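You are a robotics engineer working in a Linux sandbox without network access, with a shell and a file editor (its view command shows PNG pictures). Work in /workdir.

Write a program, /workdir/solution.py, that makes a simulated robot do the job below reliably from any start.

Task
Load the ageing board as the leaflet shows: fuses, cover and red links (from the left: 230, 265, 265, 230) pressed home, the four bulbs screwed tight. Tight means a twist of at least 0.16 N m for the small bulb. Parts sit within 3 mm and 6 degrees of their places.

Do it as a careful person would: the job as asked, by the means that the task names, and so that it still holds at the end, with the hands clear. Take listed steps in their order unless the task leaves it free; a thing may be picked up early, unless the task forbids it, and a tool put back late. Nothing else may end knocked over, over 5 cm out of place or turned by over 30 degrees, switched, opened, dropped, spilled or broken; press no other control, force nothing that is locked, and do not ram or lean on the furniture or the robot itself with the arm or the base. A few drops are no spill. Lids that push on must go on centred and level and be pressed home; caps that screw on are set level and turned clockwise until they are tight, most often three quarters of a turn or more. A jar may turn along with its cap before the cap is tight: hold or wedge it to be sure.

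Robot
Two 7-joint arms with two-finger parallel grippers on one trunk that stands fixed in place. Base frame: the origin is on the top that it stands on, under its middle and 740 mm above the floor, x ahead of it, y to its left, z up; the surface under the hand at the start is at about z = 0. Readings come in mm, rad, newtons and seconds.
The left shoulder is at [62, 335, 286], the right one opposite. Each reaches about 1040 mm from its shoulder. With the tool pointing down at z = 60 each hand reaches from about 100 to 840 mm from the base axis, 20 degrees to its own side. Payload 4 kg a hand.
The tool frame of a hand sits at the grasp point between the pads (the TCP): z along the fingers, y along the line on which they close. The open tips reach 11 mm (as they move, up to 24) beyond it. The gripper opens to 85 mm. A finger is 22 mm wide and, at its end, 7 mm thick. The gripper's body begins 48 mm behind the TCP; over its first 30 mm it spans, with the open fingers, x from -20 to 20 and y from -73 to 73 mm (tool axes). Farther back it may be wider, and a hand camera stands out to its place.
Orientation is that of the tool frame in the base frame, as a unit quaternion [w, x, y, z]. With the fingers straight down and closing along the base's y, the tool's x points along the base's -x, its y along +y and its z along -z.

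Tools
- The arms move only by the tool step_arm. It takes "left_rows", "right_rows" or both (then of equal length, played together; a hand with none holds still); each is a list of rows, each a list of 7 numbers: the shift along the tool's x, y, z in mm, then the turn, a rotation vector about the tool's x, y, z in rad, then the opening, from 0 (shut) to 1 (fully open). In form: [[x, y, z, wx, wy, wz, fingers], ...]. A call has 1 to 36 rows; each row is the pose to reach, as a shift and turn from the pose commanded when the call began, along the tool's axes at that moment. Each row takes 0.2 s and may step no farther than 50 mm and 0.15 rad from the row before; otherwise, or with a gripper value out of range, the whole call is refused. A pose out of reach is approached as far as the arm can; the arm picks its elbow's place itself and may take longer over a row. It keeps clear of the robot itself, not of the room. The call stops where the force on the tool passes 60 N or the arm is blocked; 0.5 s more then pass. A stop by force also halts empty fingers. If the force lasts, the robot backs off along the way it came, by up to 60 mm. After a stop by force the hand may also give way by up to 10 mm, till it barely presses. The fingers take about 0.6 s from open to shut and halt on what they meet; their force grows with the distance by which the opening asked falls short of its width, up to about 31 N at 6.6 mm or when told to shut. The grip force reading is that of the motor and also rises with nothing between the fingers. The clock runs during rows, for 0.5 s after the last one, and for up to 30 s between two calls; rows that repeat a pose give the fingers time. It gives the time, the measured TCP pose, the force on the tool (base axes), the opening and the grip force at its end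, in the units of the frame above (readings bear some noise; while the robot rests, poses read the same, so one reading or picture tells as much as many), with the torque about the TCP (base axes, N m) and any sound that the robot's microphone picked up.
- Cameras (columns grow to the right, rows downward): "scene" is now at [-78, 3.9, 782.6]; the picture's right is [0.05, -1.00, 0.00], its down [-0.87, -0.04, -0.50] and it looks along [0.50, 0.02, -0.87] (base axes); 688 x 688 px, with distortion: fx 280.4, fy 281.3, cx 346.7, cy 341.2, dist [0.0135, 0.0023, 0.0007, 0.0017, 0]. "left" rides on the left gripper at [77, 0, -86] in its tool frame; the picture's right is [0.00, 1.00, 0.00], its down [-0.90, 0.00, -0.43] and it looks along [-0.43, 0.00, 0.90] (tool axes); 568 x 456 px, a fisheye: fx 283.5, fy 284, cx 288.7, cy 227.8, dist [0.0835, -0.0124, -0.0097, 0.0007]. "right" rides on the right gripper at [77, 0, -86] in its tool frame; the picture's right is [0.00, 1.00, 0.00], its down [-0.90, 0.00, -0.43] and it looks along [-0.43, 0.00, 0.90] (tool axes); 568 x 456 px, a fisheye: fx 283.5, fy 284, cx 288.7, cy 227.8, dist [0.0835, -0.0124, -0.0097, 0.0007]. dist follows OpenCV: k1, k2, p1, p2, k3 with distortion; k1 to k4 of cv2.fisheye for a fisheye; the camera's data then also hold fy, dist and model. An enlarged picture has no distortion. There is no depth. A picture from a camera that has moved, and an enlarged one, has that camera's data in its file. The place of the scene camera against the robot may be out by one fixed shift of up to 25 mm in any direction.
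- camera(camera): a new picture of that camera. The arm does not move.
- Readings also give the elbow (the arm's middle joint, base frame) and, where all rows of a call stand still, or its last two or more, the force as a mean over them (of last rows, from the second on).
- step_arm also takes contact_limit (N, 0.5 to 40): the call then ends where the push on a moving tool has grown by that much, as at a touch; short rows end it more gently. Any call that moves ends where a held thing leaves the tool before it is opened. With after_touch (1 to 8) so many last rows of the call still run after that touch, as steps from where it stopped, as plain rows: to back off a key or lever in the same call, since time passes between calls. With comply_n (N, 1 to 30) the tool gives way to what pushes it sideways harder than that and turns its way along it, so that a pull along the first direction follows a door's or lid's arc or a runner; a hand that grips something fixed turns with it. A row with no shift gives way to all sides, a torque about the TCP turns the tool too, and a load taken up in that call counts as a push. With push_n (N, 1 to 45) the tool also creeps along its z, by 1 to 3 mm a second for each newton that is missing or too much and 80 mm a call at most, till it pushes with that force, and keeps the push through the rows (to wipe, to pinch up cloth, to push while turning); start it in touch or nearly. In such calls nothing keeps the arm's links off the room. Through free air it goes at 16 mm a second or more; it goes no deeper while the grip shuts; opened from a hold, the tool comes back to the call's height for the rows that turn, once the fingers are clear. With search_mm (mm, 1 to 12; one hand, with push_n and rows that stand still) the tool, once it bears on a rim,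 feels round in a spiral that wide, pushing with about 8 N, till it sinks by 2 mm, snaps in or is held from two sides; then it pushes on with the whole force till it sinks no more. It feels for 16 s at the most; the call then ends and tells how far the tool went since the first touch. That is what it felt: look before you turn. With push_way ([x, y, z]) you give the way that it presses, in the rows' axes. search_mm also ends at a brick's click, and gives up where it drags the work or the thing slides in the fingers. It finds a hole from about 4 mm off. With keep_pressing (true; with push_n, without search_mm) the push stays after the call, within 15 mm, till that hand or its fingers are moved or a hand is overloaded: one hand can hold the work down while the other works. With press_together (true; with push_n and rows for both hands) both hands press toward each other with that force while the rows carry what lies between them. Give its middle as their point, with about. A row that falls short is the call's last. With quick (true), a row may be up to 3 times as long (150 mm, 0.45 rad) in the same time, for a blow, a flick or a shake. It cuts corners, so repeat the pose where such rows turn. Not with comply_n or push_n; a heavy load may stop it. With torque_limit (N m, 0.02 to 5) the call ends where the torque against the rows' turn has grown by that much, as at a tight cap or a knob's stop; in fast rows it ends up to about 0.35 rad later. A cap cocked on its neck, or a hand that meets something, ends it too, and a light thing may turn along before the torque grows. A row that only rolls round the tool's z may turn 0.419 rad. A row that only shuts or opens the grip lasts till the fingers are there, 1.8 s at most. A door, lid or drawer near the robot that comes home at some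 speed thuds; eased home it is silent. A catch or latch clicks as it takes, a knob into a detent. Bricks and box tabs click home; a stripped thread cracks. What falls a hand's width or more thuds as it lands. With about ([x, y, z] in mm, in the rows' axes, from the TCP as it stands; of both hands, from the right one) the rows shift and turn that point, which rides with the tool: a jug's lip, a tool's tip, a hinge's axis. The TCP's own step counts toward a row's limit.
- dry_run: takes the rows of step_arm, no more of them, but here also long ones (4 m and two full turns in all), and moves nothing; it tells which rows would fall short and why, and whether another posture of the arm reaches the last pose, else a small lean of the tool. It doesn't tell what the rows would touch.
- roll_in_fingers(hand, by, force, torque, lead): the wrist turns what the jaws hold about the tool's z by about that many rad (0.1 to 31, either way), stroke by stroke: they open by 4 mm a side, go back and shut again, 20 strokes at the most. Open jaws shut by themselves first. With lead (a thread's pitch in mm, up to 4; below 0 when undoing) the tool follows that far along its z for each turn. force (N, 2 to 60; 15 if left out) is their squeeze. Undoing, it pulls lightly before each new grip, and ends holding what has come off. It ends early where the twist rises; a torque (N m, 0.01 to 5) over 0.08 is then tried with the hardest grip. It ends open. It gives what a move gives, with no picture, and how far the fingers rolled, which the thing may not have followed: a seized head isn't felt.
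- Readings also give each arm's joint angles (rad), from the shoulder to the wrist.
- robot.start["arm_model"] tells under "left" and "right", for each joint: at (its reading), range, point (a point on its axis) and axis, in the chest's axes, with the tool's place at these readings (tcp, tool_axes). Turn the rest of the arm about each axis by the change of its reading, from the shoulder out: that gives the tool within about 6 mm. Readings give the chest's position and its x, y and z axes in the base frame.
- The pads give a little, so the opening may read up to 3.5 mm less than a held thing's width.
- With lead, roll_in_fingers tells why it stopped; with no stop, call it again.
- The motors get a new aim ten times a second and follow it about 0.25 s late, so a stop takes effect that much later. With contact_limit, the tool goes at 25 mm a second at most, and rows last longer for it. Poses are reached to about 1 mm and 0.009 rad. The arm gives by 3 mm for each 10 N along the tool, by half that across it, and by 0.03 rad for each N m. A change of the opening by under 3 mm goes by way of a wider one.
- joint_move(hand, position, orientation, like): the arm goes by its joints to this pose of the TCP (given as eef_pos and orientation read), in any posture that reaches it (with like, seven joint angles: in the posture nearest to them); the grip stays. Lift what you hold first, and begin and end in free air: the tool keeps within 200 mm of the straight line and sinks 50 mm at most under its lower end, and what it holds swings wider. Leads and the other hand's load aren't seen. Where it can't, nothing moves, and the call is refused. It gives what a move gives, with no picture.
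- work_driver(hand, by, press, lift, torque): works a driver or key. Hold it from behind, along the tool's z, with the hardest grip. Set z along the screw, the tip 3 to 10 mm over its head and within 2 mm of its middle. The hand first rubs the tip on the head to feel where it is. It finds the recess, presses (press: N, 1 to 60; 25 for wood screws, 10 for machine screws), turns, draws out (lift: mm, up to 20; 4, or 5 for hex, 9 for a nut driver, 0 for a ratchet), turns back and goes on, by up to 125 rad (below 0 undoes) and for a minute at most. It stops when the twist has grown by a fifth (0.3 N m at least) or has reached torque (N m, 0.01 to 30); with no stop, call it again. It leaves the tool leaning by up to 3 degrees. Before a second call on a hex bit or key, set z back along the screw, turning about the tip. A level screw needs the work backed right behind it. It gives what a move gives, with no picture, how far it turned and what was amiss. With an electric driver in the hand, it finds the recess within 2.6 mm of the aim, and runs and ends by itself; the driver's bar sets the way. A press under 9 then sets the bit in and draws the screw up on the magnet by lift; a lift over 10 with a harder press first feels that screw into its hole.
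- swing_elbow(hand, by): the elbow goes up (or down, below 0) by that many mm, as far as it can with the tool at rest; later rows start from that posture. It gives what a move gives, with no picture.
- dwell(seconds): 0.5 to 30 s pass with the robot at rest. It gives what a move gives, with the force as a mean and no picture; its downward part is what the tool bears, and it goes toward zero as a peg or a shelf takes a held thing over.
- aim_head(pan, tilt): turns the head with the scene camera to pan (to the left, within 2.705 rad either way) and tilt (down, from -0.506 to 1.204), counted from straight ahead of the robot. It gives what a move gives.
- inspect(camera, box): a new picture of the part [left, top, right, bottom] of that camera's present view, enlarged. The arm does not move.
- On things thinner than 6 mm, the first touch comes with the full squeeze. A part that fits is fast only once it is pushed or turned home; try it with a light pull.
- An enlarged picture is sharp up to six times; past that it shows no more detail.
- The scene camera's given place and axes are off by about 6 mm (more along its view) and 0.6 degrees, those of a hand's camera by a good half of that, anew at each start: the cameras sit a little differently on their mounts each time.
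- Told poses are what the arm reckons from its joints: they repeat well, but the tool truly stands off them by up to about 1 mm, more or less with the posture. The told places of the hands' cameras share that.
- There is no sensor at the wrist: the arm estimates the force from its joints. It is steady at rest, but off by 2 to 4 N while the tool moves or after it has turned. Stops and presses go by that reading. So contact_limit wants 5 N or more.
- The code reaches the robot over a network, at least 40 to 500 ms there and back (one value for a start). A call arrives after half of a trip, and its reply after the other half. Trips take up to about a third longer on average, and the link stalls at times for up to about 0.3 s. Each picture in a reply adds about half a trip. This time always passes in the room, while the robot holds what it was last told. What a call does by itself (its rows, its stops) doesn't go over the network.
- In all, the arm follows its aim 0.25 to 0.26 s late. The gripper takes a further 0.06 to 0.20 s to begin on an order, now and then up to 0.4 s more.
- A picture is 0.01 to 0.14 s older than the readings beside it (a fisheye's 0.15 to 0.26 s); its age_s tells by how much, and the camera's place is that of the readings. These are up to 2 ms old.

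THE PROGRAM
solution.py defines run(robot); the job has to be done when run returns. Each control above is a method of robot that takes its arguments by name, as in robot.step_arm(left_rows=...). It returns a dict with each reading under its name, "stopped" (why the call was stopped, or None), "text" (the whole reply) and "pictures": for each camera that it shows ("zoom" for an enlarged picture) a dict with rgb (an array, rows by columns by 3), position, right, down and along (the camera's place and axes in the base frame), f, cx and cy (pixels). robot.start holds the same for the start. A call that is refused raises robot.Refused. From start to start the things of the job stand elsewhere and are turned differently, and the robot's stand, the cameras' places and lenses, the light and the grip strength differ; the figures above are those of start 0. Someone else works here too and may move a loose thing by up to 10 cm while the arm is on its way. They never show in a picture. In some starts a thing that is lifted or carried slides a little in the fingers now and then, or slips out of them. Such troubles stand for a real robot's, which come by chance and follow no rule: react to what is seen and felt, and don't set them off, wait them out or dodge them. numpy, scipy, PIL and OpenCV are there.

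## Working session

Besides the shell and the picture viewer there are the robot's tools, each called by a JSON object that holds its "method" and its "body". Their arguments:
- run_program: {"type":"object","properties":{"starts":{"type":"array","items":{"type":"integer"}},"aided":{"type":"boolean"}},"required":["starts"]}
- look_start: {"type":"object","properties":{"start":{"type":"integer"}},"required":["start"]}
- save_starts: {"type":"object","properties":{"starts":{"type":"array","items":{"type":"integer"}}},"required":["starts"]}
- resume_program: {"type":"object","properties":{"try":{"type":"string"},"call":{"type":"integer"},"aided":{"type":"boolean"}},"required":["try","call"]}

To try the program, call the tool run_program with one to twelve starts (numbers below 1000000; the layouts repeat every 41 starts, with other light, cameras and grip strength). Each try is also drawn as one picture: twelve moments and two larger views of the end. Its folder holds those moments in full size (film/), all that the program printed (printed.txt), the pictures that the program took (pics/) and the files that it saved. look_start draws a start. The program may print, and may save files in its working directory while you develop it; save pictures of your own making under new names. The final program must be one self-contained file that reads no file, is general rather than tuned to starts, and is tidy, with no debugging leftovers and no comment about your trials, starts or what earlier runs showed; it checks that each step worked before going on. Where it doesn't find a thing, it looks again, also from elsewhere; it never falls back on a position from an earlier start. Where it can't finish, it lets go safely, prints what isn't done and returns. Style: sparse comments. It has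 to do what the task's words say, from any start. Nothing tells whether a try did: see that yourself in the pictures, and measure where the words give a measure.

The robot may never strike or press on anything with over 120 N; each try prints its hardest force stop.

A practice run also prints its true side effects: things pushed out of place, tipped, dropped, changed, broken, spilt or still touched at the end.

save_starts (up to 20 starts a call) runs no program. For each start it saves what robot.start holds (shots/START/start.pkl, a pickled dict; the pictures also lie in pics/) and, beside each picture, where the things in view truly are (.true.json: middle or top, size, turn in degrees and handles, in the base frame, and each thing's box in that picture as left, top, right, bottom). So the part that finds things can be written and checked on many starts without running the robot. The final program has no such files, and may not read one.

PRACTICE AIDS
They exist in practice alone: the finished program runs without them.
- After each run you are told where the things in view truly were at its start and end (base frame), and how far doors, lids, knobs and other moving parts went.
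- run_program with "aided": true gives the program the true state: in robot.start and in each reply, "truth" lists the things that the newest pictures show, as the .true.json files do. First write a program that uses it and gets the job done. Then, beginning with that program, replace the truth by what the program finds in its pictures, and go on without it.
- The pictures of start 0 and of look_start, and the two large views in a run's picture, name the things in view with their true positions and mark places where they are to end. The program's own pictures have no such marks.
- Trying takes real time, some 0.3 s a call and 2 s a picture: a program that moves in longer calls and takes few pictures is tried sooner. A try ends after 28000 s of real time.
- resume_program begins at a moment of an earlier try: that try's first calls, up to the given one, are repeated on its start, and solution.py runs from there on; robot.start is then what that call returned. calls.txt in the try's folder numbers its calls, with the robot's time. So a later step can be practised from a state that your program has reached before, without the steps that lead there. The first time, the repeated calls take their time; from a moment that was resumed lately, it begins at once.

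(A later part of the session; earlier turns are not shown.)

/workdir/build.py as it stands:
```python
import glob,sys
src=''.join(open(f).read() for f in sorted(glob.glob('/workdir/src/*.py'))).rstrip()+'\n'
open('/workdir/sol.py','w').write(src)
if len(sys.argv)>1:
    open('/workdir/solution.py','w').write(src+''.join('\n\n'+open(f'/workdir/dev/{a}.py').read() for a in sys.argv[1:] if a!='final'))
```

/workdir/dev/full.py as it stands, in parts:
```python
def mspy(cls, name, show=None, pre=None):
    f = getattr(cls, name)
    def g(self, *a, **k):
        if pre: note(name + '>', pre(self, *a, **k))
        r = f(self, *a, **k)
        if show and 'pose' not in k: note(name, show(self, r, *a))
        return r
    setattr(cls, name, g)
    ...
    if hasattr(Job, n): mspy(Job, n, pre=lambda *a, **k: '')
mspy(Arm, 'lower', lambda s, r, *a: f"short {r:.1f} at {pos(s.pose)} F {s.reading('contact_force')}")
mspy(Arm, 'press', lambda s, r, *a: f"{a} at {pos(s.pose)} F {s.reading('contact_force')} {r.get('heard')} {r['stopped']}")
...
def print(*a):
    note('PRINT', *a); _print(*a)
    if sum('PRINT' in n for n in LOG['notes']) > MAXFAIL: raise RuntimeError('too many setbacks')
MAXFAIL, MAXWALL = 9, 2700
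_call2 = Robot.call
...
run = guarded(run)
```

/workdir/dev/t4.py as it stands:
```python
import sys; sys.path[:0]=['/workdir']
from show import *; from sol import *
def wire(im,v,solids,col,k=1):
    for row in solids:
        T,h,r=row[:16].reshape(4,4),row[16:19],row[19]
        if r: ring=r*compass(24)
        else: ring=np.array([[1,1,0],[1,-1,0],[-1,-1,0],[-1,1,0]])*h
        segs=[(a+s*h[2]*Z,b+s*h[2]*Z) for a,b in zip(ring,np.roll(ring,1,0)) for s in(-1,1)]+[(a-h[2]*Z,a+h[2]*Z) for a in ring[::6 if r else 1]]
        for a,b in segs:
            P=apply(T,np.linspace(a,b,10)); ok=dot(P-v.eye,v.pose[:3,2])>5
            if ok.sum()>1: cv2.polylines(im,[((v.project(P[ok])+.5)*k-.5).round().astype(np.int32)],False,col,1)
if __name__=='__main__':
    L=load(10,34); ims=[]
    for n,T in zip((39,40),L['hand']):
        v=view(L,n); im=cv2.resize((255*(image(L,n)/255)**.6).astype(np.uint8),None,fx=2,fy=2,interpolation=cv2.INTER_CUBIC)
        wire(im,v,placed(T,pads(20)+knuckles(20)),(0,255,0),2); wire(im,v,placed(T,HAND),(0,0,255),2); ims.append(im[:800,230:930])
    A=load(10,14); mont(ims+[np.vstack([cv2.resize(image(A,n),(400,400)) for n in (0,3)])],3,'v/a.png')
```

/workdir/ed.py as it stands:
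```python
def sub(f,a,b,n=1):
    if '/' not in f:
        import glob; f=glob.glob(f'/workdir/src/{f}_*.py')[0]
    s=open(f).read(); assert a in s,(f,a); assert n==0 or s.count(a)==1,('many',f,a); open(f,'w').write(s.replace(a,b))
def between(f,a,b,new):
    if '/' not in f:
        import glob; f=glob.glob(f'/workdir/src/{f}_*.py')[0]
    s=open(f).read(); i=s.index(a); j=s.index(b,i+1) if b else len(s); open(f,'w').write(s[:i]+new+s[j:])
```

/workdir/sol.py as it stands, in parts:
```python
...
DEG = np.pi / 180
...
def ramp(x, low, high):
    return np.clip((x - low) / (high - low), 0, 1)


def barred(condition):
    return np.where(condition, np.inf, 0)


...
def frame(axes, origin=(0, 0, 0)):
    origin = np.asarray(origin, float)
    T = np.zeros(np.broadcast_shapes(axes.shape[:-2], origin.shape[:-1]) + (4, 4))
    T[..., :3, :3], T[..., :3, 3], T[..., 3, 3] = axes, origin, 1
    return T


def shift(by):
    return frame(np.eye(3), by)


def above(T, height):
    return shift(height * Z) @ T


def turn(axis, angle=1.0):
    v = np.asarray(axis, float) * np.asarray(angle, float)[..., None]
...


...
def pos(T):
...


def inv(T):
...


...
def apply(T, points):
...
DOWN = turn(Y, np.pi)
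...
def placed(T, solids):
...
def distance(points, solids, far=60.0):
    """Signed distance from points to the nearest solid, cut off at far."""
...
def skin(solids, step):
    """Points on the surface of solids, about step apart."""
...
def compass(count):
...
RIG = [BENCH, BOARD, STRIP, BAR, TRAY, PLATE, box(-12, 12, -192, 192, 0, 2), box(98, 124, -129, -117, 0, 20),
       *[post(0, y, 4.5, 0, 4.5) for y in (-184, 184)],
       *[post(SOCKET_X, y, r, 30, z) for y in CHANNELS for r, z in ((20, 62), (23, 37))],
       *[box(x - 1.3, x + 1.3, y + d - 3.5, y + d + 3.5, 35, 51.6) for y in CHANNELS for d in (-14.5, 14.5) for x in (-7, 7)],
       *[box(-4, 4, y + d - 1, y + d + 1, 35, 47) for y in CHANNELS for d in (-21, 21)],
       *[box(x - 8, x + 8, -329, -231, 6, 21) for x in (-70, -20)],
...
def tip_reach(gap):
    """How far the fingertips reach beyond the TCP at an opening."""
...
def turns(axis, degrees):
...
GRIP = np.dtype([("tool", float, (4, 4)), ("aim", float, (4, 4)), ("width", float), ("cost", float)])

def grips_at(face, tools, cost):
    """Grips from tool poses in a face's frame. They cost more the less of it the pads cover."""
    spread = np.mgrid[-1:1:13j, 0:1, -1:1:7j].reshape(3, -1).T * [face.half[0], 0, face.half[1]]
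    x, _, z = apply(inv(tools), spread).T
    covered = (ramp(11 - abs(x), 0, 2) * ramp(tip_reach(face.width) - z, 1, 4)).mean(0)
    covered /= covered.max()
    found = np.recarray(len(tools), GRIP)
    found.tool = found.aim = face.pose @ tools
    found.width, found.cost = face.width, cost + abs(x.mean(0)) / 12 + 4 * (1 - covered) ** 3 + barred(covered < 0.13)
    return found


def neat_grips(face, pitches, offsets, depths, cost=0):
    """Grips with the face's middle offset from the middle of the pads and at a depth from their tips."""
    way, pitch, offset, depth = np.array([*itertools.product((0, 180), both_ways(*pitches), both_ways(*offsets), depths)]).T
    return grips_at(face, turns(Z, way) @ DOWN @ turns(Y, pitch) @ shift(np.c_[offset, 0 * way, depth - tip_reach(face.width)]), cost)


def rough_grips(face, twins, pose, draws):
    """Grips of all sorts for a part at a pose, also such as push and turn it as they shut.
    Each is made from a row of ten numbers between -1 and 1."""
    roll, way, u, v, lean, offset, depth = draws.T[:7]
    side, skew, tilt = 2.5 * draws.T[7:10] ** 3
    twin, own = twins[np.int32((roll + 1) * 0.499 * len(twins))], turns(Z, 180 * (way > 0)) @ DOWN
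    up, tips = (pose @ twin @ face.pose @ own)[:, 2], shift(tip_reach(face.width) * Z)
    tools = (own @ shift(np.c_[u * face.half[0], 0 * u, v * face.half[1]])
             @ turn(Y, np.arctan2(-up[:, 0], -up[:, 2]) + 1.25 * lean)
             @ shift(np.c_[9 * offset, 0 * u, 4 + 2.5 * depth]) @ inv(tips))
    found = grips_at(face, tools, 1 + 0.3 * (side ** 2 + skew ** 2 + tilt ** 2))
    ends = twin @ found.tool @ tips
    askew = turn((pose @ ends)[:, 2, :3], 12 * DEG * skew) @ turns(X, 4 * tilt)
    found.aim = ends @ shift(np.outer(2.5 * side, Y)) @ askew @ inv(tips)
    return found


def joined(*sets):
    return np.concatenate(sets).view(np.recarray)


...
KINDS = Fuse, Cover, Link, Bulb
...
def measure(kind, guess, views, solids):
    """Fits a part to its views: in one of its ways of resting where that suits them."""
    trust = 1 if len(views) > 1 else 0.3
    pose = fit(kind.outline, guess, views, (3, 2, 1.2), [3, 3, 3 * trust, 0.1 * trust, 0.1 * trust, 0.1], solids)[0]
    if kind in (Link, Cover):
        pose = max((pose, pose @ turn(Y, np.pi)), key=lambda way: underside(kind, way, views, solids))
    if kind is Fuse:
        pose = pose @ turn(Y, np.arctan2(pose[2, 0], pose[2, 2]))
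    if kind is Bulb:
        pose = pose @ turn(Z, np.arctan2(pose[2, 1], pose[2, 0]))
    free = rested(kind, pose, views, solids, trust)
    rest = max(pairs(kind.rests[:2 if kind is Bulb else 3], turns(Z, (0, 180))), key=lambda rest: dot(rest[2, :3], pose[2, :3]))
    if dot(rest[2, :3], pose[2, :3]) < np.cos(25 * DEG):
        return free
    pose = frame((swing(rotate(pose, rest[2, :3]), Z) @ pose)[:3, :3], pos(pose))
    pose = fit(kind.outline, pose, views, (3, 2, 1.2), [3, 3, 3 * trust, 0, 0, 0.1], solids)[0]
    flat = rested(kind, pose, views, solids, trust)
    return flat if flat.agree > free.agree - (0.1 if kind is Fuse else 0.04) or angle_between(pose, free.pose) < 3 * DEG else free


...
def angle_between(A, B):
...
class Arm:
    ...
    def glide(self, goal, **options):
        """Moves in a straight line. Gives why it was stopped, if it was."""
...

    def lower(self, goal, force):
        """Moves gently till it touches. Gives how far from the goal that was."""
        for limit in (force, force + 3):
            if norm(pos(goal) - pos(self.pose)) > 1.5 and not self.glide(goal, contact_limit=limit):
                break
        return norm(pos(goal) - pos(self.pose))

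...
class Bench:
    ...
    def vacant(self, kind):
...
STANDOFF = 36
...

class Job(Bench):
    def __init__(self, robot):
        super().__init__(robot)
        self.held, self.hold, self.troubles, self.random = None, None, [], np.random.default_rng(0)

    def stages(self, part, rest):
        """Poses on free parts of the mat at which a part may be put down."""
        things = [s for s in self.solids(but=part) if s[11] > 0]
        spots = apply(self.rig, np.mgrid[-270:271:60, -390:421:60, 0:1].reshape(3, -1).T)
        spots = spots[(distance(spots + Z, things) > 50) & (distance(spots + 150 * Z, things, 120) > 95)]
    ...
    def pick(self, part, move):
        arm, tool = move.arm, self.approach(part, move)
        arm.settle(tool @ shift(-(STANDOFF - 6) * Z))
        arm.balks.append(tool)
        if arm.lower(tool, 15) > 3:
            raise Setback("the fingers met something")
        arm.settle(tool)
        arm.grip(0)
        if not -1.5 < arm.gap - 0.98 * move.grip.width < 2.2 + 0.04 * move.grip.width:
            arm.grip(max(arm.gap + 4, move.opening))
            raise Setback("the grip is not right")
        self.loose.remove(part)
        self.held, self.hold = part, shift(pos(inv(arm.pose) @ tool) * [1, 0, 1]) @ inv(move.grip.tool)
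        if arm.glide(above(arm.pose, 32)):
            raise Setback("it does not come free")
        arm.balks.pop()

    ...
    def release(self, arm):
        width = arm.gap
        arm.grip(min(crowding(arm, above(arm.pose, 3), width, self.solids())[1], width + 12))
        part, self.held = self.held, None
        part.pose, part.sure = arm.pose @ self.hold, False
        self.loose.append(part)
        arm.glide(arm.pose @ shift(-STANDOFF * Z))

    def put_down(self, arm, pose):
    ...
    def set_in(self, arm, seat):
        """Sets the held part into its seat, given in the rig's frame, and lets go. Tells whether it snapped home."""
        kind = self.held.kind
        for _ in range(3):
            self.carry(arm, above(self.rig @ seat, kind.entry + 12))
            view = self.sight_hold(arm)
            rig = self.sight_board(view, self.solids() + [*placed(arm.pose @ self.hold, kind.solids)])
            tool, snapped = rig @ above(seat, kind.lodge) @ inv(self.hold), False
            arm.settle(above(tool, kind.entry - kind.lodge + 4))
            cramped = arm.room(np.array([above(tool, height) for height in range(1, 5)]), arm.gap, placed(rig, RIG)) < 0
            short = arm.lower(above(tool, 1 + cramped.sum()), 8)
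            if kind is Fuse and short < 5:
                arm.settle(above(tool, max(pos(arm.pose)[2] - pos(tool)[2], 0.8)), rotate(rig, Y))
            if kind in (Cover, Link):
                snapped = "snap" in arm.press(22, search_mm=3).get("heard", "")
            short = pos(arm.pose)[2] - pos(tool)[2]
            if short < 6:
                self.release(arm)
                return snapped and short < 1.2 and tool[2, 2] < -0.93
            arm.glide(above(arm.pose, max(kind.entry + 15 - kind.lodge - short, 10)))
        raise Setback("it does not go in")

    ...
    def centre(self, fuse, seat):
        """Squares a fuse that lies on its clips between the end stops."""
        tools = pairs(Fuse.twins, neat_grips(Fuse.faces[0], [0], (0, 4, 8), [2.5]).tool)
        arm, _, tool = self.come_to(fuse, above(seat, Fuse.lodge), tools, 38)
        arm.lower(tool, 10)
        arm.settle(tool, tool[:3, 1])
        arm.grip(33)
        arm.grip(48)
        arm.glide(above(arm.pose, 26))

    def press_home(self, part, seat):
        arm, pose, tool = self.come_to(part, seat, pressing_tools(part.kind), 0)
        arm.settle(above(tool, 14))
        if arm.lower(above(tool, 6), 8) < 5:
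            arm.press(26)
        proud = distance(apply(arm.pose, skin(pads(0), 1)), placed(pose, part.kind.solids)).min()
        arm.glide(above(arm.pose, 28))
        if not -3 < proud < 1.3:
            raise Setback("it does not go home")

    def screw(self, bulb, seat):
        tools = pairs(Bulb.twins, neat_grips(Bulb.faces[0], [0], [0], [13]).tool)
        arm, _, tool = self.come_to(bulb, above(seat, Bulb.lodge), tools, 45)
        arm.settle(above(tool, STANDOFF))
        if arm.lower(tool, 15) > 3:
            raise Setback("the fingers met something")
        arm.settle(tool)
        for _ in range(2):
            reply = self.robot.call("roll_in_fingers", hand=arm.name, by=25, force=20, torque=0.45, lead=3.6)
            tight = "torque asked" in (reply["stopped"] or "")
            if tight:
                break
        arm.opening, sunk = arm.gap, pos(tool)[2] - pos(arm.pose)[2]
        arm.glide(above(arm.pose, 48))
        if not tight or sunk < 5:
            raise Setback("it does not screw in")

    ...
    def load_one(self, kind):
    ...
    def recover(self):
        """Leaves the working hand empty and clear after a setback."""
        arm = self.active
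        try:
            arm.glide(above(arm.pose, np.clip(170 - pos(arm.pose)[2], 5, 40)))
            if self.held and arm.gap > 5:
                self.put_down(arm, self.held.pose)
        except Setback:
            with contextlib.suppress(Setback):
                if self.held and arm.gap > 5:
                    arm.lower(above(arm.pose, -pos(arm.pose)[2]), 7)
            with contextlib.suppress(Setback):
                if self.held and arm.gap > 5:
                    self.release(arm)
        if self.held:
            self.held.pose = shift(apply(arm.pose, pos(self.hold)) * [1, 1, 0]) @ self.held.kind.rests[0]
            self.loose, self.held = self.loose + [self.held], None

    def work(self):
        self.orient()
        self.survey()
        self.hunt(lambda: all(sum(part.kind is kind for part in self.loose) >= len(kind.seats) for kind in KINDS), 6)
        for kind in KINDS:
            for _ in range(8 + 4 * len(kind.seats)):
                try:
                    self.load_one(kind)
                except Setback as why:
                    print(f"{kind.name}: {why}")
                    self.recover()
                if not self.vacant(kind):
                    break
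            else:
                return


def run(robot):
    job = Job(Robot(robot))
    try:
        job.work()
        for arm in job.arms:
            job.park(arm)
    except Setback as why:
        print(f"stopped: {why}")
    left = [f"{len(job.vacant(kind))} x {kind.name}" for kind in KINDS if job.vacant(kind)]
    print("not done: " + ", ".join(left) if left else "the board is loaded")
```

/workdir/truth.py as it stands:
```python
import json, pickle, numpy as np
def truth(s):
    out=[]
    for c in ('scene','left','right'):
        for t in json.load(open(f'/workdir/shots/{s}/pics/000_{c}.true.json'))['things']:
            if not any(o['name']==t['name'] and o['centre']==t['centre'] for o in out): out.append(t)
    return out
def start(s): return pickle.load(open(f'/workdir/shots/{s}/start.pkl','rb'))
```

```bash
cd /workdir; cat > e_tmp.py <<'EOF'
from ed import *
import re,glob
for f in glob.glob('src/*.py')+['dev/full.py']:
    s=open(f).read(); s=s.replace('arm.lower(','arm.ease(').replace('def lower(','def ease(').replace("mspy(Arm, 'lower'","mspy(Arm, 'ease'"); open(f,'w').write(s)
sub('i','placed(rig, RIG)) < 0\n','placed(rig, RIG)) < 0.6\n')
sub('i','''        if arm.glide(above(arm.pose, 32)):
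''','''        if arm.ease(above(arm.pose, 32), 30) > 10:
''')
sub('i','''        arm.glide(arm.pose @ shift(-STANDOFF * Z))
''','''        arm.ease(arm.pose @ shift(-STANDOFF * Z), 30)
''')
sub('i','''            arm.glide(above(arm.pose, max(kind.entry + 15 - kind.lodge - short, 10)))
''','''            arm.ease(above(arm.pose, max(kind.entry + 15 - kind.lodge - short, 10)), 30)
''')
sub('i','arm.glide(above(arm.pose, 26))','arm.ease(above(arm.pose, 26), 30)')
sub('i','arm.glide(above(arm.pose, 28))','arm.ease(above(arm.pose, 28), 30)')
sub('i','arm.glide(above(arm.pose, 48))','arm.ease(above(arm.pose, 48), 30)')
sub('i','arm.glide(above(arm.pose, np.clip(170 - pos(arm.pose)[2], 5, 40)))','arm.ease(above(arm.pose, np.clip(170 - pos(arm.pose)[2], 5, 40)), 30)')
between('e','def grips_at','def neat_grips','''def grips_at(face, tools, aims, cost):
    """Grips from tool poses in a face's frame. They cost more the less of it either pad covers."""
    spread = np.mgrid[-1:1:2j, -1:1:13j, -1:1:7j].reshape(3, -1).T[:, [1, 0, 2]] * [face.half[0], face.width / 2, face.half[1]]
    x, _, z = apply(inv(aims), spread).T
    covered = (ramp(11 - abs(x), 0, 2) * ramp(tip_reach(face.width) - z, 1, 4)).reshape(2, -1, len(aims)).mean(1).min(0)
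    covered /= covered.max()
    found = np.recarray(len(tools), GRIP)
    found.tool, found.aim = face.pose @ tools, face.pose @ aims
    found.width, found.cost = face.width, cost + abs(x.mean(0)) / 12 + 4 * (1 - covered) ** 3 + barred(covered < 0.13)
    return found


''')
sub('e','''    return grips_at(face, turns(Z, way) @ DOWN @ turns(Y, pitch) @ shift(np.c_[offset, 0 * way, depth - tip_reach(face.width)]), cost)
''','''    tools = turns(Z, way) @ DOWN @ turns(Y, pitch) @ shift(np.c_[offset, 0 * way, depth - tip_reach(face.width)])
    return grips_at(face, tools, tools, cost)
''')
between('e','    found = grips_at(face, tools, 1 + 0.3','def joined','''    askew = turn((pose @ twin @ face.pose @ tools)[:, 2, :3], 12 * DEG * skew) @ turns(X, 4 * tilt)
    aims = tools @ tips @ shift(np.outer(2.5 * side, Y)) @ askew @ inv(tips)
    found = grips_at(face, tools, aims, 1 + 0.3 * (side ** 2 + skew ** 2 + tilt ** 2))
    found.tool, found.aim = twin @ found.tool, twin @ found.aim
    return found


''')
sub('e','''    return flat if flat.agree > free.agree - (0.1 if kind is Fuse else 0.04) or angle_between(pose, free.pose) < 3 * DEG else free
''','''    favour = balanced(flat, solids) * (0.1 if kind is Fuse else 0.04)
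    return flat if flat.agree + favour > free.agree or angle_between(pose, free.pose) < 3 * DEG else free


def balanced(part, solids):
    """Whether a part is borne on all sides of its middle."""
    points = skin(part.solids, 4)
    borne = points[distance(points, solids) < 2] - pos(part.pose)
    return (borne @ compass(8).T).max(0, initial=-9).min() > -3
''')
EOF
python3 e_tmp.py; python3 build.py; cd dev; time python3 t5.py close 9:2 9:20 10:24; ls ../runs | tr '\n' ' '
```

```text
bulb 12 mean [ 0.05 -0.48 -0.39  0.88  2.81] sd [0.51 0.81 0.23] agree [0.67 0.84 0.84 0.86 0.87]
cover 3 mean [ 0.27 -0.53  0.    1.    1.06] sd [0.45 0.5  0.  ] agree [1. 1. 1.]
fuse 12 mean [-0.28 -0.11 -0.21  0.91  2.23] sd [0.61 0.39 0.84] agree [0.83 0.85 0.88 0.89 0.9 ]
link 12 mean [-0.38 -0.37 -0.04  1.    2.05] sd [0.76 0.68 0.14] agree [0.97 0.99 0.99 1.   1.  ]
004_start2 005_start2 006_start2 006_start43 007_start2 008_start2 009_start12 009_start14 009_start2 009_start20 010_start12 010_start14 010_start16 010_start19 010_start24 010_start25 010_start26 010_start31 010_start32 010_start34 010_start38 010_start6 011_start12 011_start14 011_start26 011_start32 011_start38 011_start6 012_start14 013_start0 013_start12 013_start2 013_start20 013_start24 013_start6 014_start12 014_start17 014_start25 014_start26 014_start36 014_start6 015_start13 015_start25 015_start26 015_start28 015_start30 015_start36 016_start14 016_start16 016_start19 016_start24 016_start26 016_start28 016_start29 016_start3 016_start31 016_start34 016_start7 016_start9 
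real	1m1.212s
user	1m28.771s
sys	0m0.245s
```

```bash
cd /workdir; cat > e_tmp.py <<'EOF'
from ed import *
sub('e','''    found.tool, found.aim = twin @ found.tool, twin @ found.aim
''','''    found.aim = twin @ found.aim
''')
EOF
python3 e_tmp.py; python3 build.py; cd dev; time K=f python3 t7.py; nproc
```

```text
0 [295, -30]:  t3 
1 [295, 70]: f[299, -215] Sr38:6/1=3 Dr38:0/0=0;  t17 
2 [295, 20]:  t1 
3 [295, -30]:  t2 
4 [295, 20]:  t1 
5 [295, -30]: f[345, -338] Sr10:7/4=6 Dr38:0/0=0;  t19 
6 [245, 520]: f[201, 267] Sr38:1/1=3 Dl38:0/0=0;  t13 [0, 0, 0, 2]
7 [245, 220]: f[293, -17] Sr10:3/3=6 Dr38:0/0=1;  t17 [2, 0, 0, 0]
8 [295, -30]:  t0 
9 [295, -80]: f[418, -226] Sr38:2/15=7 Dr38:0/0=0;  t20 
10 [295, 70]:  t2 
11 [295, 70]:  t2 
12 [245, -80]: f[309, -310] Sr38:11/18=6 Dr38:0/0=0;  t24 
13 [245, 20]:  t0 
14 [295, 570]: f[250, 351] Sr38:12/12=5 Dl38:0/0=0;  t14 
15 [295, 170]: f[258, -98] Sr38:5/2=4 Dr38:0/0=0;  t20 
16 [295, 170]:  t1 
17 [295, 70]:  t1 
18 [245, -80]:  t1 
19 [295, 70]: f[351, -113] Sr38:1/8=6 Dr38:0/0=0;  t22 
20 [245, -30]:  t1 
21 [245, -80]:  t2 
22 [295, -30]:  t2 
23 [295, 20]:  t1 
24 [245, 220]:  t3 [2, 0, 0, 0]
25 [295, -30]: f[341, -246] Sr10:7/3=5 Dr38:0/0=0; f[482, -409] Sl10:47/47=13 Dr38:25/0=1;  t24 
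26 [245, -80]:  t1 
27 [295, -80]: f[396, -481] Sr38:1/1=4 Dr38:0/0=0;  t19 
28 [295, 70]: f[317, -176] Sr10:4/4=4 Dr38:0/0=0;  t18 
29 [295, -30]:  t1 
30 [295, -30]:  t2 
31 [295, -30]:  t1 
32 [295, -30]:  t1 
33 [295, 470]: f[168, 309] Sr38:8/1=6 Dl38:0/0=0;  t13 
34 [245, -80]:  t1 
35 [295, 370]:  t1 
36 [295, 470]:  t1 
37 [295, 370]:  t1 
38 [295, 370]:  t1 
39 [295, 170]: f[313, -131] Sr38:8/1=5 Dr38:0/0=0;  t26 
40 [295, -30]:  t1 
2
real	3m21.273s
user	6m18.930s
sys	0m1.880s
```

```bash
cd /workdir; cat > e_tmp.py <<'EOF'
from ed import *
sub('i','''class Job(Bench):
''','''TIME_ALLOWED = 6000


class Job(Bench):
''')
between('i','''        for kind in KINDS:
            for _ in range(8 + 4''','def run(robot)','''        for kind in KINDS:
            for attempt in itertools.count():
                if not self.vacant(kind):
                    break
                if attempt == 12 + 4 * len(kind.seats) or self.robot.readings["time_s"] > TIME_ALLOWED:
                    return
                try:
                    self.load_one(kind)
                except Setback as why:
                    print(f"{kind.name}: {why}")
                    self.recover()


''')
sub('dev/full.py','MAXFAIL, MAXWALL = 9, 2700','MAXFAIL, MAXWALL = 14, 3000')
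EOF
python3 e_tmp.py; python3 build.py log full
```

```text
(no output)
```

{"method": "run_program", "body": {"starts": [1,4,5,8,10,11,15,18,21,22,23,27]}}

```text
start 1: the program ran to its end; ended at 1187 s after 402 calls; force stops 0; side effects: none; picture: runs/017_start1/film.png
truly, at the start (base frame, mm): cartridge fuse middle [402.0, -122.0, 5.0], turned 169.0 degrees; cartridge fuse middle [299.0, -215.0, 11.0], turned -72.0 degrees; cartridge fuse middle [520.0, -134.0, 5.0], turned 79.0 degrees; cartridge fuse middle [256.0, -192.0, 11.0], turned -97.0 degrees; red link plug middle [110.0, -247.0, 19.0], turned -86.0 degrees; red link plug middle [367.0, -347.0, 19.0], turned 29.0 degrees; red link plug middle [133.0, -33.0, 19.0], turned 62.0 degrees; red link plug middle [153.0, 137.0, 19.0], turned 160.0 degrees; small bulb middle [248.0, 390.0, 49.0], turned -90.0 degrees; small bulb middle [205.0, 262.0, 43.0], turned -148.0 degrees; small bulb middle [332.0, 390.0, 49.0], turned 10.0 degrees; small bulb middle [332.0, 310.0, 49.0], turned 60.0 degrees; clear fuse cover middle [282.0, 496.0, 20.0], turned 176.0 degrees; ageing leaflet middle [532.0, 143.0, 133.0], turned -84.0 degrees
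truly, at the end (base frame, mm): cartridge fuse middle [295.0, 191.0, 46.0], turned 90.0 degrees; cartridge fuse middle [295.0, -50.0, 46.0], turned -90.0 degrees; cartridge fuse middle [295.0, 111.0, 46.0], turned -90.0 degrees; cartridge fuse middle [295.0, 29.0, 46.0], turned -90.0 degrees; red link plug middle [237.0, 200.0, 52.0], turned -90.0 degrees; red link plug middle [237.0, 101.0, 52.0], turned 90.0 degrees; red link plug middle [237.0, -40.0, 52.0], turned 90.0 degrees; red link plug middle [237.0, 21.0, 52.0], turned 90.0 degrees; small bulb middle [357.0, 190.0, 81.0], turned -106.0 degrees; small bulb middle [357.0, -50.0, 81.0], turned 45.0 degrees; small bulb middle [357.0, 110.0, 81.0], turned 37.0 degrees; small bulb middle [357.0, 30.0, 81.0], turned -55.0 degrees; clear fuse cover middle [295.0, 70.0, 52.0], turned 90.0 degrees
the board is loaded

start 4: the program ran to its end; ended at 1342 s after 405 calls; force stops 0; side effects: none; picture: runs/017_start4/film.png
truly, at the start (base frame, mm): cartridge fuse middle [297.0, -183.0, 5.0], turned -13.0 degrees; cartridge fuse middle [324.0, -340.0, 8.0], turned 137.0 degrees; cartridge fuse middle [486.0, -143.0, 5.0], turned 16.0 degrees; cartridge fuse middle [297.0, -280.0, 11.0], turned 93.0 degrees; red link plug middle [51.0, -133.0, 19.0], turned -124.0 degrees; red link plug middle [181.0, -82.0, 19.0], turned -30.0 degrees; red link plug middle [163.0, -196.0, 19.0], turned 88.0 degrees; red link plug middle [258.0, -426.0, 19.0], turned 2.0 degrees; small bulb middle [211.0, 339.0, 43.0], turned -109.0 degrees; small bulb middle [143.0, 221.0, 43.0], turned -176.0 degrees; small bulb middle [433.0, 263.0, 43.0], turned -154.0 degrees; small bulb middle [335.0,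 220.0, 43.0], turned 164.0 degrees; clear fuse cover middle [336.0, 473.0, 20.0], turned 28.0 degrees; ageing leaflet middle [598.0, 114.0, 133.0], turned -86.0 degrees
truly, at the end (base frame, mm): cartridge fuse middle [295.0, 140.0, 46.0], turned 90.0 degrees; cartridge fuse middle [295.0, -19.0, 46.0], turned -90.0 degrees; cartridge fuse middle [295.0, -99.0, 46.0], turned -90.0 degrees; cartridge fuse middle [295.0, 60.0, 46.0], turned 90.0 degrees; red link plug middle [237.0, 149.0, 52.0], turned -90.0 degrees; red link plug middle [237.0, 51.0, 52.0], turned -90.0 degrees; red link plug middle [237.0, -30.0, 52.0], turned 90.0 degrees; red link plug middle [237.0, -90.0, 52.0], turned 90.0 degrees; small bulb middle [357.0, 60.0, 81.0], turned -32.0 degrees; small bulb middle [357.0, 140.0, 81.0], turned -8.0 degrees; small bulb middle [357.0, -100.0, 81.0], turned -20.0 degrees; small bulb middle [357.0, -20.0, 81.0], turned -123.0 degrees; clear fuse cover middle [295.0, 20.0, 52.0], turned -90.0 degrees
truly, parts that move: brown carton right bottom flap turns from 90 (shut) to 0 (open) degrees: -0 at the start, -0 to -0 on the way, -0 at the end; brown carton back bottom flap turns from 90 (shut) to 0 (open) degrees: 0 at the start, 0 to 0 on the way, 0 at the end
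fuse: it slipped out of the fingers
the board is loaded

start 5: the program ran to its end; ended at 1117 s after 380 calls; force stops 0; side effects: none; picture: runs/017_start5/film.png
truly, at the start (base frame, mm): cartridge fuse middle [349.0, -233.0, 9.0], turned -70.0 degrees; cartridge fuse middle [465.0, -420.0, 5.0], turned -93.0 degrees; cartridge fuse middle [562.0, -232.0, 5.0], turned 96.0 degrees; cartridge fuse middle [345.0, -338.0, 11.0], turned -152.0 degrees; red link plug middle [186.0, -166.0, 19.0], turned -50.0 degrees; red link plug middle [408.0, -209.0, 19.0], turned 34.0 degrees; red link plug middle [562.0, -329.0, 19.0], turned 180.0 degrees; red link plug middle [288.0, -401.0, 19.0], turned -124.0 degrees; small bulb middle [182.0, 287.0, 43.0], turned 48.0 degrees; small bulb middle [94.0, 77.0, 43.0], turned 35.0 degrees; small bulb middle [332.0, 290.0, 49.0], turned 10.0 degrees; small bulb middle [308.0, 172.0, 43.0], turned -34.0 degrees; clear fuse cover middle [364.0, 402.0, 20.0], turned 174.0 degrees; ageing leaflet middle [556.0, 52.0, 133.0], turned -78.0 degrees
truly, at the end (base frame, mm): cartridge fuse middle [295.0, 91.0, 46.0], turned -90.0 degrees; cartridge fuse middle [295.0, 11.0, 46.0], turned -90.0 degrees; cartridge fuse middle [295.0, -149.0, 46.0], turned -90.0 degrees; cartridge fuse middle [295.0, -69.0, 46.0], turned -90.0 degrees; red link plug middle [237.0, -80.0, 52.0], turned -90.0 degrees; red link plug middle [237.0, 1.0, 52.0], turned 90.0 degrees; red link plug middle [237.0, 100.0, 52.0], turned -90.0 degrees; red link plug middle [237.0, -140.0, 52.0], turned -90.0 degrees; small bulb middle [357.0, 10.0, 81.0], turned -70.0 degrees; small bulb middle [357.0, -150.0, 81.0], turned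 -165.0 degrees; small bulb middle [357.0, -70.0, 81.0], turned 159.0 degrees; small bulb middle [357.0, 90.0, 81.0], turned 131.0 degrees; clear fuse cover middle [295.0, -30.0, 52.0], turned 90.0 degrees
truly, parts that move: brown carton right bottom flap turns from 90 (shut) to 0 (open) degrees: -0 at the start, -0 to -0 on the way, -0 at the end; brown carton back bottom flap turns from 90 (shut) to 0 (open) degrees: 0 at the start, 0 to 0 on the way, 0 at the end
the board is loaded

start 8: the program ran to its end; ended at 1135 s after 374 calls; force stops 0; side effects: none; picture: runs/017_start8/film.png
truly, at the start (base frame, mm): cartridge fuse middle [422.0, -159.0, 5.0], turned 71.0 degrees; cartridge fuse middle [358.0, -429.0, 5.0], turned 105.0 degrees; cartridge fuse middle [501.0, -300.0, 5.0], turned -105.0 degrees; cartridge fuse middle [447.0, -293.0, 5.0], turned -140.0 degrees; red link plug middle [116.0, -257.0, 19.0], turned -87.0 degrees; red link plug middle [164.0, -398.0, 19.0], turned 84.0 degrees; red link plug middle [444.0, -427.0, 19.0], turned -29.0 degrees; red link plug middle [476.0, -30.0, 19.0], turned 26.0 degrees; small bulb middle [248.0, 290.0, 49.0], turned -90.0 degrees; small bulb middle [205.0, 161.0, 43.0], turned -170.0 degrees; small bulb middle [332.0, 290.0, 49.0], turned 10.0 degrees; small bulb middle [276.0, 192.0, 49.0], turned 81.0 degrees; clear fuse cover middle [541.0, 341.0, 20.0], turned 109.0 degrees; ageing leaflet middle [615.0, -48.0, 133.0], turned -92.0 degrees; yellow lead middle [345.0, -631.0, 3.0]
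truly, at the end (base frame, mm): cartridge fuse middle [295.0, 11.0, 46.0], turned 90.0 degrees; cartridge fuse middle [295.0, 91.0, 46.0], turned 90.0 degrees; cartridge fuse middle [295.0, -149.0, 46.0], turned -90.0 degrees; cartridge fuse middle [295.0, -69.0, 46.0], turned -90.0 degrees; red link plug middle [237.0, -80.0, 52.0], turned -90.0 degrees; red link plug middle [237.0, 0.0, 52.0], turned 90.0 degrees; red link plug middle [237.0, 100.0, 52.0], turned 90.0 degrees; red link plug middle [237.0, -140.0, 52.0], turned -90.0 degrees; small bulb middle [357.0, 10.0, 81.0], turned 88.0 degrees; small bulb middle [357.0, -150.0, 81.0], turned -34.0 degrees; small bulb middle [357.0, 90.0, 81.0], turned -100.0 degrees; small bulb middle [357.0, -70.0, 81.0], turned -114.0 degrees; clear fuse cover middle [295.0, -30.0, 52.0], turned 90.0 degrees
truly, parts that move: brown carton right wall turns from 90 (shut) to 0 (open) degrees: 2 at the start, 2 to 2 on the way, 2 at the end; brown carton back wall turns from 90 (shut) to 0 (open) degrees: 178 at the start, 178 to 178 on the way, 178 at the end
the board is loaded

start 10: the program ran to its end; ended at 1319 s after 429 calls; force stops 0; side effects: none; picture: runs/017_start10/film.png
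truly, at the start (base frame, mm): cartridge fuse middle [298.0, -128.0, 5.0], turned 177.0 degrees; cartridge fuse middle [307.0, -266.0, 11.0], turned -122.0 degrees; cartridge fuse middle [308.0, -194.0, 11.0], turned -57.0 degrees; cartridge fuse middle [405.0, -344.0, 5.0], turned -119.0 degrees; red link plug middle [163.0, -31.0, 19.0], turned -128.0 degrees; red link plug middle [459.0, -231.0, 19.0], turned 79.0 degrees; red link plug middle [148.0, 100.0, 19.0], turned -164.0 degrees; red link plug middle [255.0, -332.0, 19.0], turned 86.0 degrees; small bulb middle [248.0, 390.0, 49.0], turned -90.0 degrees; small bulb middle [185.0, 263.0, 43.0], turned 173.0 degrees; small bulb middle [332.0, 390.0, 49.0], turned 10.0 degrees; small bulb middle [332.0, 271.0, 43.0], turned -97.0 degrees; clear fuse cover middle [260.0, 491.0, 20.0], turned -165.0 degrees; ageing leaflet middle [567.0, 68.0, 133.0], turned -91.0 degrees
truly, at the end (base frame, mm): cartridge fuse middle [295.0, -51.0, 46.0], turned -90.0 degrees; cartridge fuse middle [295.0, 109.0, 46.0], turned -90.0 degrees; cartridge fuse middle [295.0, 29.0, 46.0], turned 90.0 degrees; cartridge fuse middle [295.0, 189.0, 46.0], turned -90.0 degrees; red link plug middle [237.0, 21.0, 52.0], turned -90.0 degrees; red link plug middle [237.0, -40.0, 52.0], turned 90.0 degrees; red link plug middle [237.0, 200.0, 52.0], turned -90.0 degrees; red link plug middle [237.0, 101.0, 52.0], turned 90.0 degrees; small bulb middle [357.0, 190.0, 81.0], turned 87.0 degrees; small bulb middle [357.0, 30.0, 81.0], turned -15.0 degrees; small bulb middle [357.0, 110.0, 81.0], turned 59.0 degrees; small bulb middle [357.0, -50.0, 81.0], turned 105.0 degrees; clear fuse cover middle [295.0, 70.0, 52.0], turned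 90.0 degrees
cover: it does not go home
cover: it does not go home
cover: it does not go home
link: it does not go home
the board is loaded

start 11: the program ran to its end; ended at 1374 s after 410 calls; force stops 0; side effects: none; picture: runs/017_start11/film.png
truly, at the start (base frame, mm): cartridge fuse middle [317.0, -216.0, 11.0], turned 50.0 degrees; cartridge fuse middle [310.0, -355.0, 5.0], turned -67.0 degrees; cartridge fuse middle [382.0, -200.0, 11.0], turned 172.0 degrees; cartridge fuse middle [393.0, -262.0, 11.0], turned 58.0 degrees; red link plug middle [129.0, -139.0, 19.0], turned -77.0 degrees; red link plug middle [185.0, -63.0, 19.0], turned 52.0 degrees; red link plug middle [155.0, 11.0, 19.0], turned 65.0 degrees; red link plug middle [411.0, -100.0, 19.0], turned -78.0 degrees; small bulb middle [159.0, 371.0, 43.0], turned 106.0 degrees; small bulb middle [171.0, 179.0, 43.0], turned 35.0 degrees; small bulb middle [303.0, 356.0, 49.0], turned 10.0 degrees; small bulb middle [321.0, 268.0, 21.0], turned -53.0 degrees; clear fuse cover middle [238.0, 462.0, 20.0], turned -5.0 degrees; ageing leaflet middle [567.0, 16.0, 133.0], turned -98.0 degrees
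truly, at the end (base frame, mm): cartridge fuse middle [295.0, 29.0, 46.0], turned 90.0 degrees; cartridge fuse middle [295.0, -50.0, 46.0], turned -90.0 degrees; cartridge fuse middle [295.0, 110.0, 46.0], turned -90.0 degrees; cartridge fuse middle [295.0, 191.0, 46.0], turned 90.0 degrees; red link plug middle [237.0, -40.0, 52.0], turned -90.0 degrees; red link plug middle [237.0, 100.0, 52.0], turned 90.0 degrees; red link plug middle [237.0, 21.0, 52.0], turned 90.0 degrees; red link plug middle [237.0, 199.0, 53.0], turned -90.0 degrees; small bulb middle [357.0, 190.0, 81.0], turned -75.0 degrees; small bulb middle [357.0, 30.0, 81.0], turned 140.0 degrees; small bulb middle [357.0, 110.0, 81.0], turned 8.0 degrees; small bulb middle [357.0, -50.0, 81.0], turned 90.0 degrees; clear fuse cover middle [295.0, 70.0, 52.0], turned -90.0 degrees
fuse: step_arm was refused: row 1 steps farther than a row can; nothing moved
bulb: it is not where it was
the board is loaded

start 15: the program ran to its end; ended at 1269 s after 381 calls; force stops 0; side effects: none; picture: runs/017_start15/film.png
truly, at the start (base frame, mm): cartridge fuse middle [258.0, -98.0, 11.0], turned -80.0 degrees; cartridge fuse middle [308.0, -187.0, 9.0], turned 114.0 degrees; cartridge fuse middle [327.0, -116.0, 11.0], turned -174.0 degrees; cartridge fuse middle [489.0, -75.0, 5.0], turned 68.0 degrees; red link plug middle [356.0, -21.0, 19.0], turned -58.0 degrees; red link plug middle [27.0, 88.0, 19.0], turned 120.0 degrees; red link plug middle [164.0, 242.0, 19.0], turned -149.0 degrees; red link plug middle [134.0, 7.0, 19.0], turned 38.0 degrees; small bulb middle [140.0, 549.0, 43.0], turned 74.0 degrees; small bulb middle [156.0, 308.0, 43.0], turned 6.0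 degrees; small bulb middle [332.0, 490.0, 49.0], turned 10.0 degrees; small bulb middle [308.0, 369.0, 22.0], turned -102.0 degrees; clear fuse cover middle [373.0, 576.0, 20.0], turned 175.0 degrees; ageing leaflet middle [616.0, 193.0, 133.0], turned -91.0 degrees
truly, at the end (base frame, mm): cartridge fuse middle [295.0, 50.0, 46.0], turned -90.0 degrees; cartridge fuse middle [295.0, 130.0, 46.0], turned 90.0 degrees; cartridge fuse middle [295.0, 210.0, 46.0], turned -90.0 degrees; cartridge fuse middle [295.0, 290.0, 46.0], turned 90.0 degrees; red link plug middle [237.0, 59.0, 53.0], turned -90.0 degrees; red link plug middle [237.0, 121.0, 52.0], turned 90.0 degrees; red link plug middle [237.0, 300.0, 52.0], turned -90.0 degrees; red link plug middle [237.0, 200.0, 52.0], turned 90.0 degrees; small bulb middle [357.0, 290.0, 81.0], turned -100.0 degrees; small bulb middle [357.0, 50.0, 81.0], turned 171.0 degrees; small bulb middle [357.0, 210.0, 81.0], turned 43.0 degrees; small bulb middle [357.0, 130.0, 81.0], turned 49.0 degrees; clear fuse cover middle [295.0, 170.0, 52.0], turned 90.0 degrees
the board is loaded

start 18: the program ran to its end; ended at 1320 s after 422 calls; force stops 0; side effects: none; picture: runs/017_start18/film.png
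truly, at the start (base frame, mm): cartridge fuse middle [365.0, -285.0, 5.0], turned 174.0 degrees; cartridge fuse middle [237.0, -416.0, 11.0], turned 15.0 degrees; cartridge fuse middle [357.0, -338.0, 9.0], turned -14.0 degrees; cartridge fuse middle [425.0, -390.0, 5.0], turned 19.0 degrees; red link plug middle [278.0, -504.0, 19.0], turned -72.0 degrees; red link plug middle [77.0, -59.0, 19.0], turned 163.0 degrees; red link plug middle [113.0, -265.0, 19.0], turned 142.0 degrees; red link plug middle [438.0, -347.0, 19.0], turned 106.0 degrees; small bulb middle [-1.0, 197.0, 43.0], turned 32.0 degrees; small bulb middle [128.0, 84.0, 43.0], turned -129.0 degrees; small bulb middle [294.0, 198.0, 49.0], turned 138.0 degrees; small bulb middle [304.0, 113.0, 43.0], turned -107.0 degrees; clear fuse cover middle [331.0, 354.0, 20.0], turned -161.0 degrees; ageing leaflet middle [559.0, -49.0, 133.0], turned -93.0 degrees; yellow lead middle [295.0, -681.0, 3.0]
truly, at the end (base frame, mm): cartridge fuse middle [245.0, -201.0, 46.0], turned 90.0 degrees; cartridge fuse middle [245.0, -120.0, 46.0], turned 90.0 degrees; cartridge fuse middle [245.0, 41.0, 46.0], turned 90.0 degrees; cartridge fuse middle [245.0, -40.0, 46.0], turned 90.0 degrees; red link plug middle [187.0, -50.0, 52.0], turned 90.0 degrees; red link plug middle [187.0, -190.0, 53.0], turned -90.0 degrees; red link plug middle [187.0, -129.0, 52.0], turned 90.0 degrees; red link plug middle [187.0, 50.0, 52.0], turned -90.0 degrees; small bulb middle [307.0, 40.0, 81.0], turned 110.0 degrees; small bulb middle [307.0, -200.0, 81.0], turned 50.0 degrees; small bulb middle [307.0, -120.0, 81.0], turned -128.0 degrees; small bulb middle [307.0, -40.0, 81.0], turned -18.0 degrees; clear fuse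 cover middle [245.0, -80.0, 52.0], turned 90.0 degrees
truly, parts that move: brown carton right wall turns from 90 (shut) to 0 (open) degrees: 2 at the start, 2 to 2 on the way, 2 at the end; brown carton right top flap turns from 90 (shut) to 0 (open) degrees: -0 at the start, -0 to -0 on the way, -0 at the end; brown carton back wall turns from 90 (shut) to 0 (open) degrees: 178 at the start, 178 to 178 on the way, 178 at the end
fuse: it is not where it was
the board is loaded

start 21: the program ran to its end; ended at 1280 s after 381 calls; force stops 0; side effects: none; picture: runs/017_start21/film.png
truly, at the start (base frame, mm): cartridge fuse middle [288.0, -284.0, 9.0], turned 82.0 degrees; cartridge fuse middle [226.0, -489.0, 5.0], turned 18.0 degrees; cartridge fuse middle [348.0, -259.0, 5.0], turned -11.0 degrees; cartridge fuse middle [448.0, -263.0, 5.0], turned -118.0 degrees; red link plug middle [255.0, -513.0, 19.0], turned -83.0 degrees; red link plug middle [199.0, -306.0, 25.0], turned 103.0 degrees; red link plug middle [549.0, -337.0, 19.0], turned -140.0 degrees; red link plug middle [92.0, -135.0, 19.0], turned -117.0 degrees; small bulb middle [146.0, 281.0, 43.0], turned -161.0 degrees; small bulb middle [186.0, 112.0, 43.0], turned -144.0 degrees; small bulb middle [365.0, 293.0, 43.0], turned 93.0 degrees; small bulb middle [282.0, 160.0, 49.0], turned 60.0 degrees; clear fuse cover middle [314.0, 389.0, 20.0], turned -174.0 degrees; ageing leaflet middle [502.0, 29.0, 133.0], turned -95.0 degrees
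truly, at the end (base frame, mm): cartridge fuse middle [245.0, -120.0, 46.0], turned 90.0 degrees; cartridge fuse middle [245.0, -39.0, 46.0], turned 90.0 degrees; cartridge fuse middle [245.0, 41.0, 46.0], turned 90.0 degrees; cartridge fuse middle [245.0, -200.0, 46.0], turned -90.0 degrees; red link plug middle [187.0, -49.0, 52.0], turned 90.0 degrees; red link plug middle [187.0, -129.0, 52.0], turned 90.0 degrees; red link plug middle [187.0, 50.0, 52.0], turned -90.0 degrees; red link plug middle [187.0, -190.0, 53.0], turned -90.0 degrees; small bulb middle [307.0, -200.0, 81.0], turned 67.0 degrees; small bulb middle [307.0, -120.0, 81.0], turned -69.0 degrees; small bulb middle [307.0, 40.0, 81.0], turned -104.0 degrees; small bulb middle [307.0, -40.0, 81.0], turned -141.0 degrees; clear fuse cover middle [245.0, -80.0, 52.0], turned 90.0 degrees
truly, parts that move: brown carton right top flap turns from 90 (shut) to 0 (open) degrees: -0 at the start, -0 to -0 on the way, -0 at the end; brown carton back top flap turns from 90 (shut) to 0 (open) degrees: 0 at the start, 0 to 0 on the way, 0 at the end
the board is loaded

start 22: the program ran to its end; ended at 1188 s after 428 calls; force stops 0; side effects: none; picture: runs/017_start22/film.png
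truly, at the start (base frame, mm): cartridge fuse middle [314.0, -291.0, 11.0], turned -77.0 degrees; cartridge fuse middle [171.0, -442.0, 5.0], turned -121.0 degrees; cartridge fuse middle [430.0, -296.0, 5.0], turned 72.0 degrees; cartridge fuse middle [355.0, -295.0, 11.0], turned -101.0 degrees; red link plug middle [181.0, -167.0, 19.0], turned -69.0 degrees; red link plug middle [524.0, -287.0, 19.0], turned -97.0 degrees; red link plug middle [176.0, -33.0, 7.0], turned 33.0 degrees; red link plug middle [95.0, -65.0, 19.0], turned 3.0 degrees; small bulb middle [87.0, 230.0, 43.0], turned 81.0 degrees; small bulb middle [161.0, 172.0, 43.0], turned 8.0 degrees; small bulb middle [339.0, 243.0, 49.0], turned 160.0 degrees; small bulb middle [345.0, 159.0, 43.0], turned -28.0 degrees; clear fuse cover middle [399.0, 422.0, 20.0], turned -167.0 degrees; ageing leaflet middle [581.0, -8.0, 133.0], turned -103.0 degrees; yellow lead middle [345.0, -631.0, 3.0]
truly, at the end (base frame, mm): cartridge fuse middle [295.0, 90.0, 46.0], turned -90.0 degrees; cartridge fuse middle [295.0, -149.0, 46.0], turned -90.0 degrees; cartridge fuse middle [295.0, -69.0, 46.0], turned 90.0 degrees; cartridge fuse middle [295.0, 11.0, 46.0], turned -90.0 degrees; red link plug middle [237.0, -80.0, 52.0], turned 90.0 degrees; red link plug middle [237.0, 100.0, 52.0], turned 90.0 degrees; red link plug middle [237.0, -140.0, 52.0], turned 90.0 degrees; red link plug middle [237.0, 1.0, 52.0], turned 90.0 degrees; small bulb middle [357.0, -70.0, 81.0], turned -102.0 degrees; small bulb middle [357.0, 90.0, 81.0], turned -115.0 degrees; small bulb middle [357.0, -150.0, 81.0], turned -100.0 degrees; small bulb middle [357.0, 10.0, 81.0], turned 45.0 degrees; clear fuse cover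 middle [295.0, -30.0, 52.0], turned 90.0 degrees
fuse: the fingers met something
the board is loaded

start 23: the program ran to its end; ended at 1180 s after 395 calls; force stops 0; side effects: none; picture: runs/017_start23/film.png
truly, at the start (base frame, mm): cartridge fuse middle [284.0, -171.0, 8.0], turned 92.0 degrees; cartridge fuse middle [317.0, -230.0, 11.0], turned 33.0 degrees; cartridge fuse middle [417.0, -180.0, 5.0], turned -147.0 degrees; cartridge fuse middle [464.0, -235.0, 5.0], turned 134.0 degrees; red link plug middle [410.0, -1.0, 19.0], turned -120.0 degrees; red link plug middle [68.0, -243.0, 19.0], turned -67.0 degrees; red link plug middle [348.0, -168.0, 19.0], turned 73.0 degrees; red link plug middle [119.0, -153.0, 19.0], turned 73.0 degrees; small bulb middle [101.0, 173.0, 43.0], turned 117.0 degrees; small bulb middle [248.0, 260.0, 49.0], turned -40.0 degrees; small bulb middle [287.0, 341.0, 49.0], turned 9.0 degrees; small bulb middle [332.0, 260.0, 49.0], turned 60.0 degrees; clear fuse cover middle [371.0, 434.0, 20.0], turned -178.0 degrees; ageing leaflet middle [571.0, 88.0, 133.0], turned -86.0 degrees
truly, at the end (base frame, mm): cartridge fuse middle [295.0, 140.0, 46.0], turned 90.0 degrees; cartridge fuse middle [295.0, -99.0, 46.0], turned -90.0 degrees; cartridge fuse middle [295.0, 60.0, 46.0], turned 90.0 degrees; cartridge fuse middle [295.0, -19.0, 46.0], turned 90.0 degrees; red link plug middle [237.0, -90.0, 52.0], turned -90.0 degrees; red link plug middle [237.0, 149.0, 52.0], turned -90.0 degrees; red link plug middle [237.0, 51.0, 52.0], turned 90.0 degrees; red link plug middle [237.0, -30.0, 52.0], turned 90.0 degrees; small bulb middle [357.0, -100.0, 81.0], turned -90.0 degrees;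 small bulb middle [357.0, 140.0, 81.0], turned 81.0 degrees; small bulb middle [357.0, 60.0, 81.0], turned 51.0 degrees; small bulb middle [357.0, -20.0, 81.0], turned 172.0 degrees; clear fuse cover middle [295.0, 20.0, 52.0], turned 90.0 degrees
truly, parts that move: brown carton right bottom flap turns from 90 (shut) to 0 (open) degrees: -0 at the start, -0 to -0 on the way, -0 at the end; brown carton right wall turns from 90 (shut) to 0 (open) degrees: 2 at the start, 2 to 2 on the way, 2 at the end
the board is loaded

start 27: the program ran to its end; ended at 1028 s after 346 calls; force stops 0; side effects: none; picture: runs/017_start27/film.png
truly, at the start (base frame, mm): cartridge fuse middle [336.0, -296.0, 11.0], turned -48.0 degrees; cartridge fuse middle [396.0, -481.0, 5.0], turned -114.0 degrees; cartridge fuse middle [417.0, -273.0, 5.0], turned -78.0 degrees; cartridge fuse middle [435.0, -403.0, 5.0], turned -64.0 degrees; red link plug middle [463.0, -72.0, 19.0], turned 112.0 degrees; red link plug middle [473.0, -239.0, 19.0], turned -86.0 degrees; red link plug middle [117.0, -99.0, 19.0], turned 102.0 degrees; red link plug middle [76.0, -212.0, 19.0], turned -123.0 degrees; small bulb middle [248.0, 240.0, 49.0], turned -90.0 degrees; small bulb middle [131.0, 151.0, 43.0], turned -95.0 degrees; small bulb middle [332.0, 240.0, 49.0], turned 10.0 degrees; small bulb middle [270.0, 116.0, 43.0], turned 154.0 degrees; clear fuse cover middle [376.0, 330.0, 20.0], turned 8.0 degrees; ageing leaflet middle [607.0, -81.0, 133.0], turned -94.0 degrees
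truly, at the end (base frame, mm): cartridge fuse middle [295.0, -119.0, 46.0], turned -90.0 degrees; cartridge fuse middle [295.0, -200.0, 46.0], turned -90.0 degrees; cartridge fuse middle [295.0, -39.0, 46.0], turned -90.0 degrees; cartridge fuse middle [295.0, 41.0, 46.0], turned -90.0 degrees; red link plug middle [237.0, -49.0, 52.0], turned 90.0 degrees; red link plug middle [237.0, -129.0, 52.0], turned -90.0 degrees; red link plug middle [237.0, 50.0, 52.0], turned 90.0 degrees; red link plug middle [237.0, -191.0, 52.0], turned -90.0 degrees; small bulb middle [357.0, 40.0, 81.0], turned 35.0 degrees; small bulb middle [357.0, -40.0, 81.0], turned -48.0 degrees; small bulb middle [357.0, -200.0, 81.0], turned 133.0 degrees; small bulb middle [357.0, -120.0, 81.0], turned -147.0 degrees; clear fuse cover middle [295.0, -80.0, 52.0], turned -90.0 degrees
truly, parts that move: brown carton right wall turns from 90 (shut) to 0 (open) degrees: 2 at the start, 2 to 2 on the way, 2 at the end
the board is loaded
```

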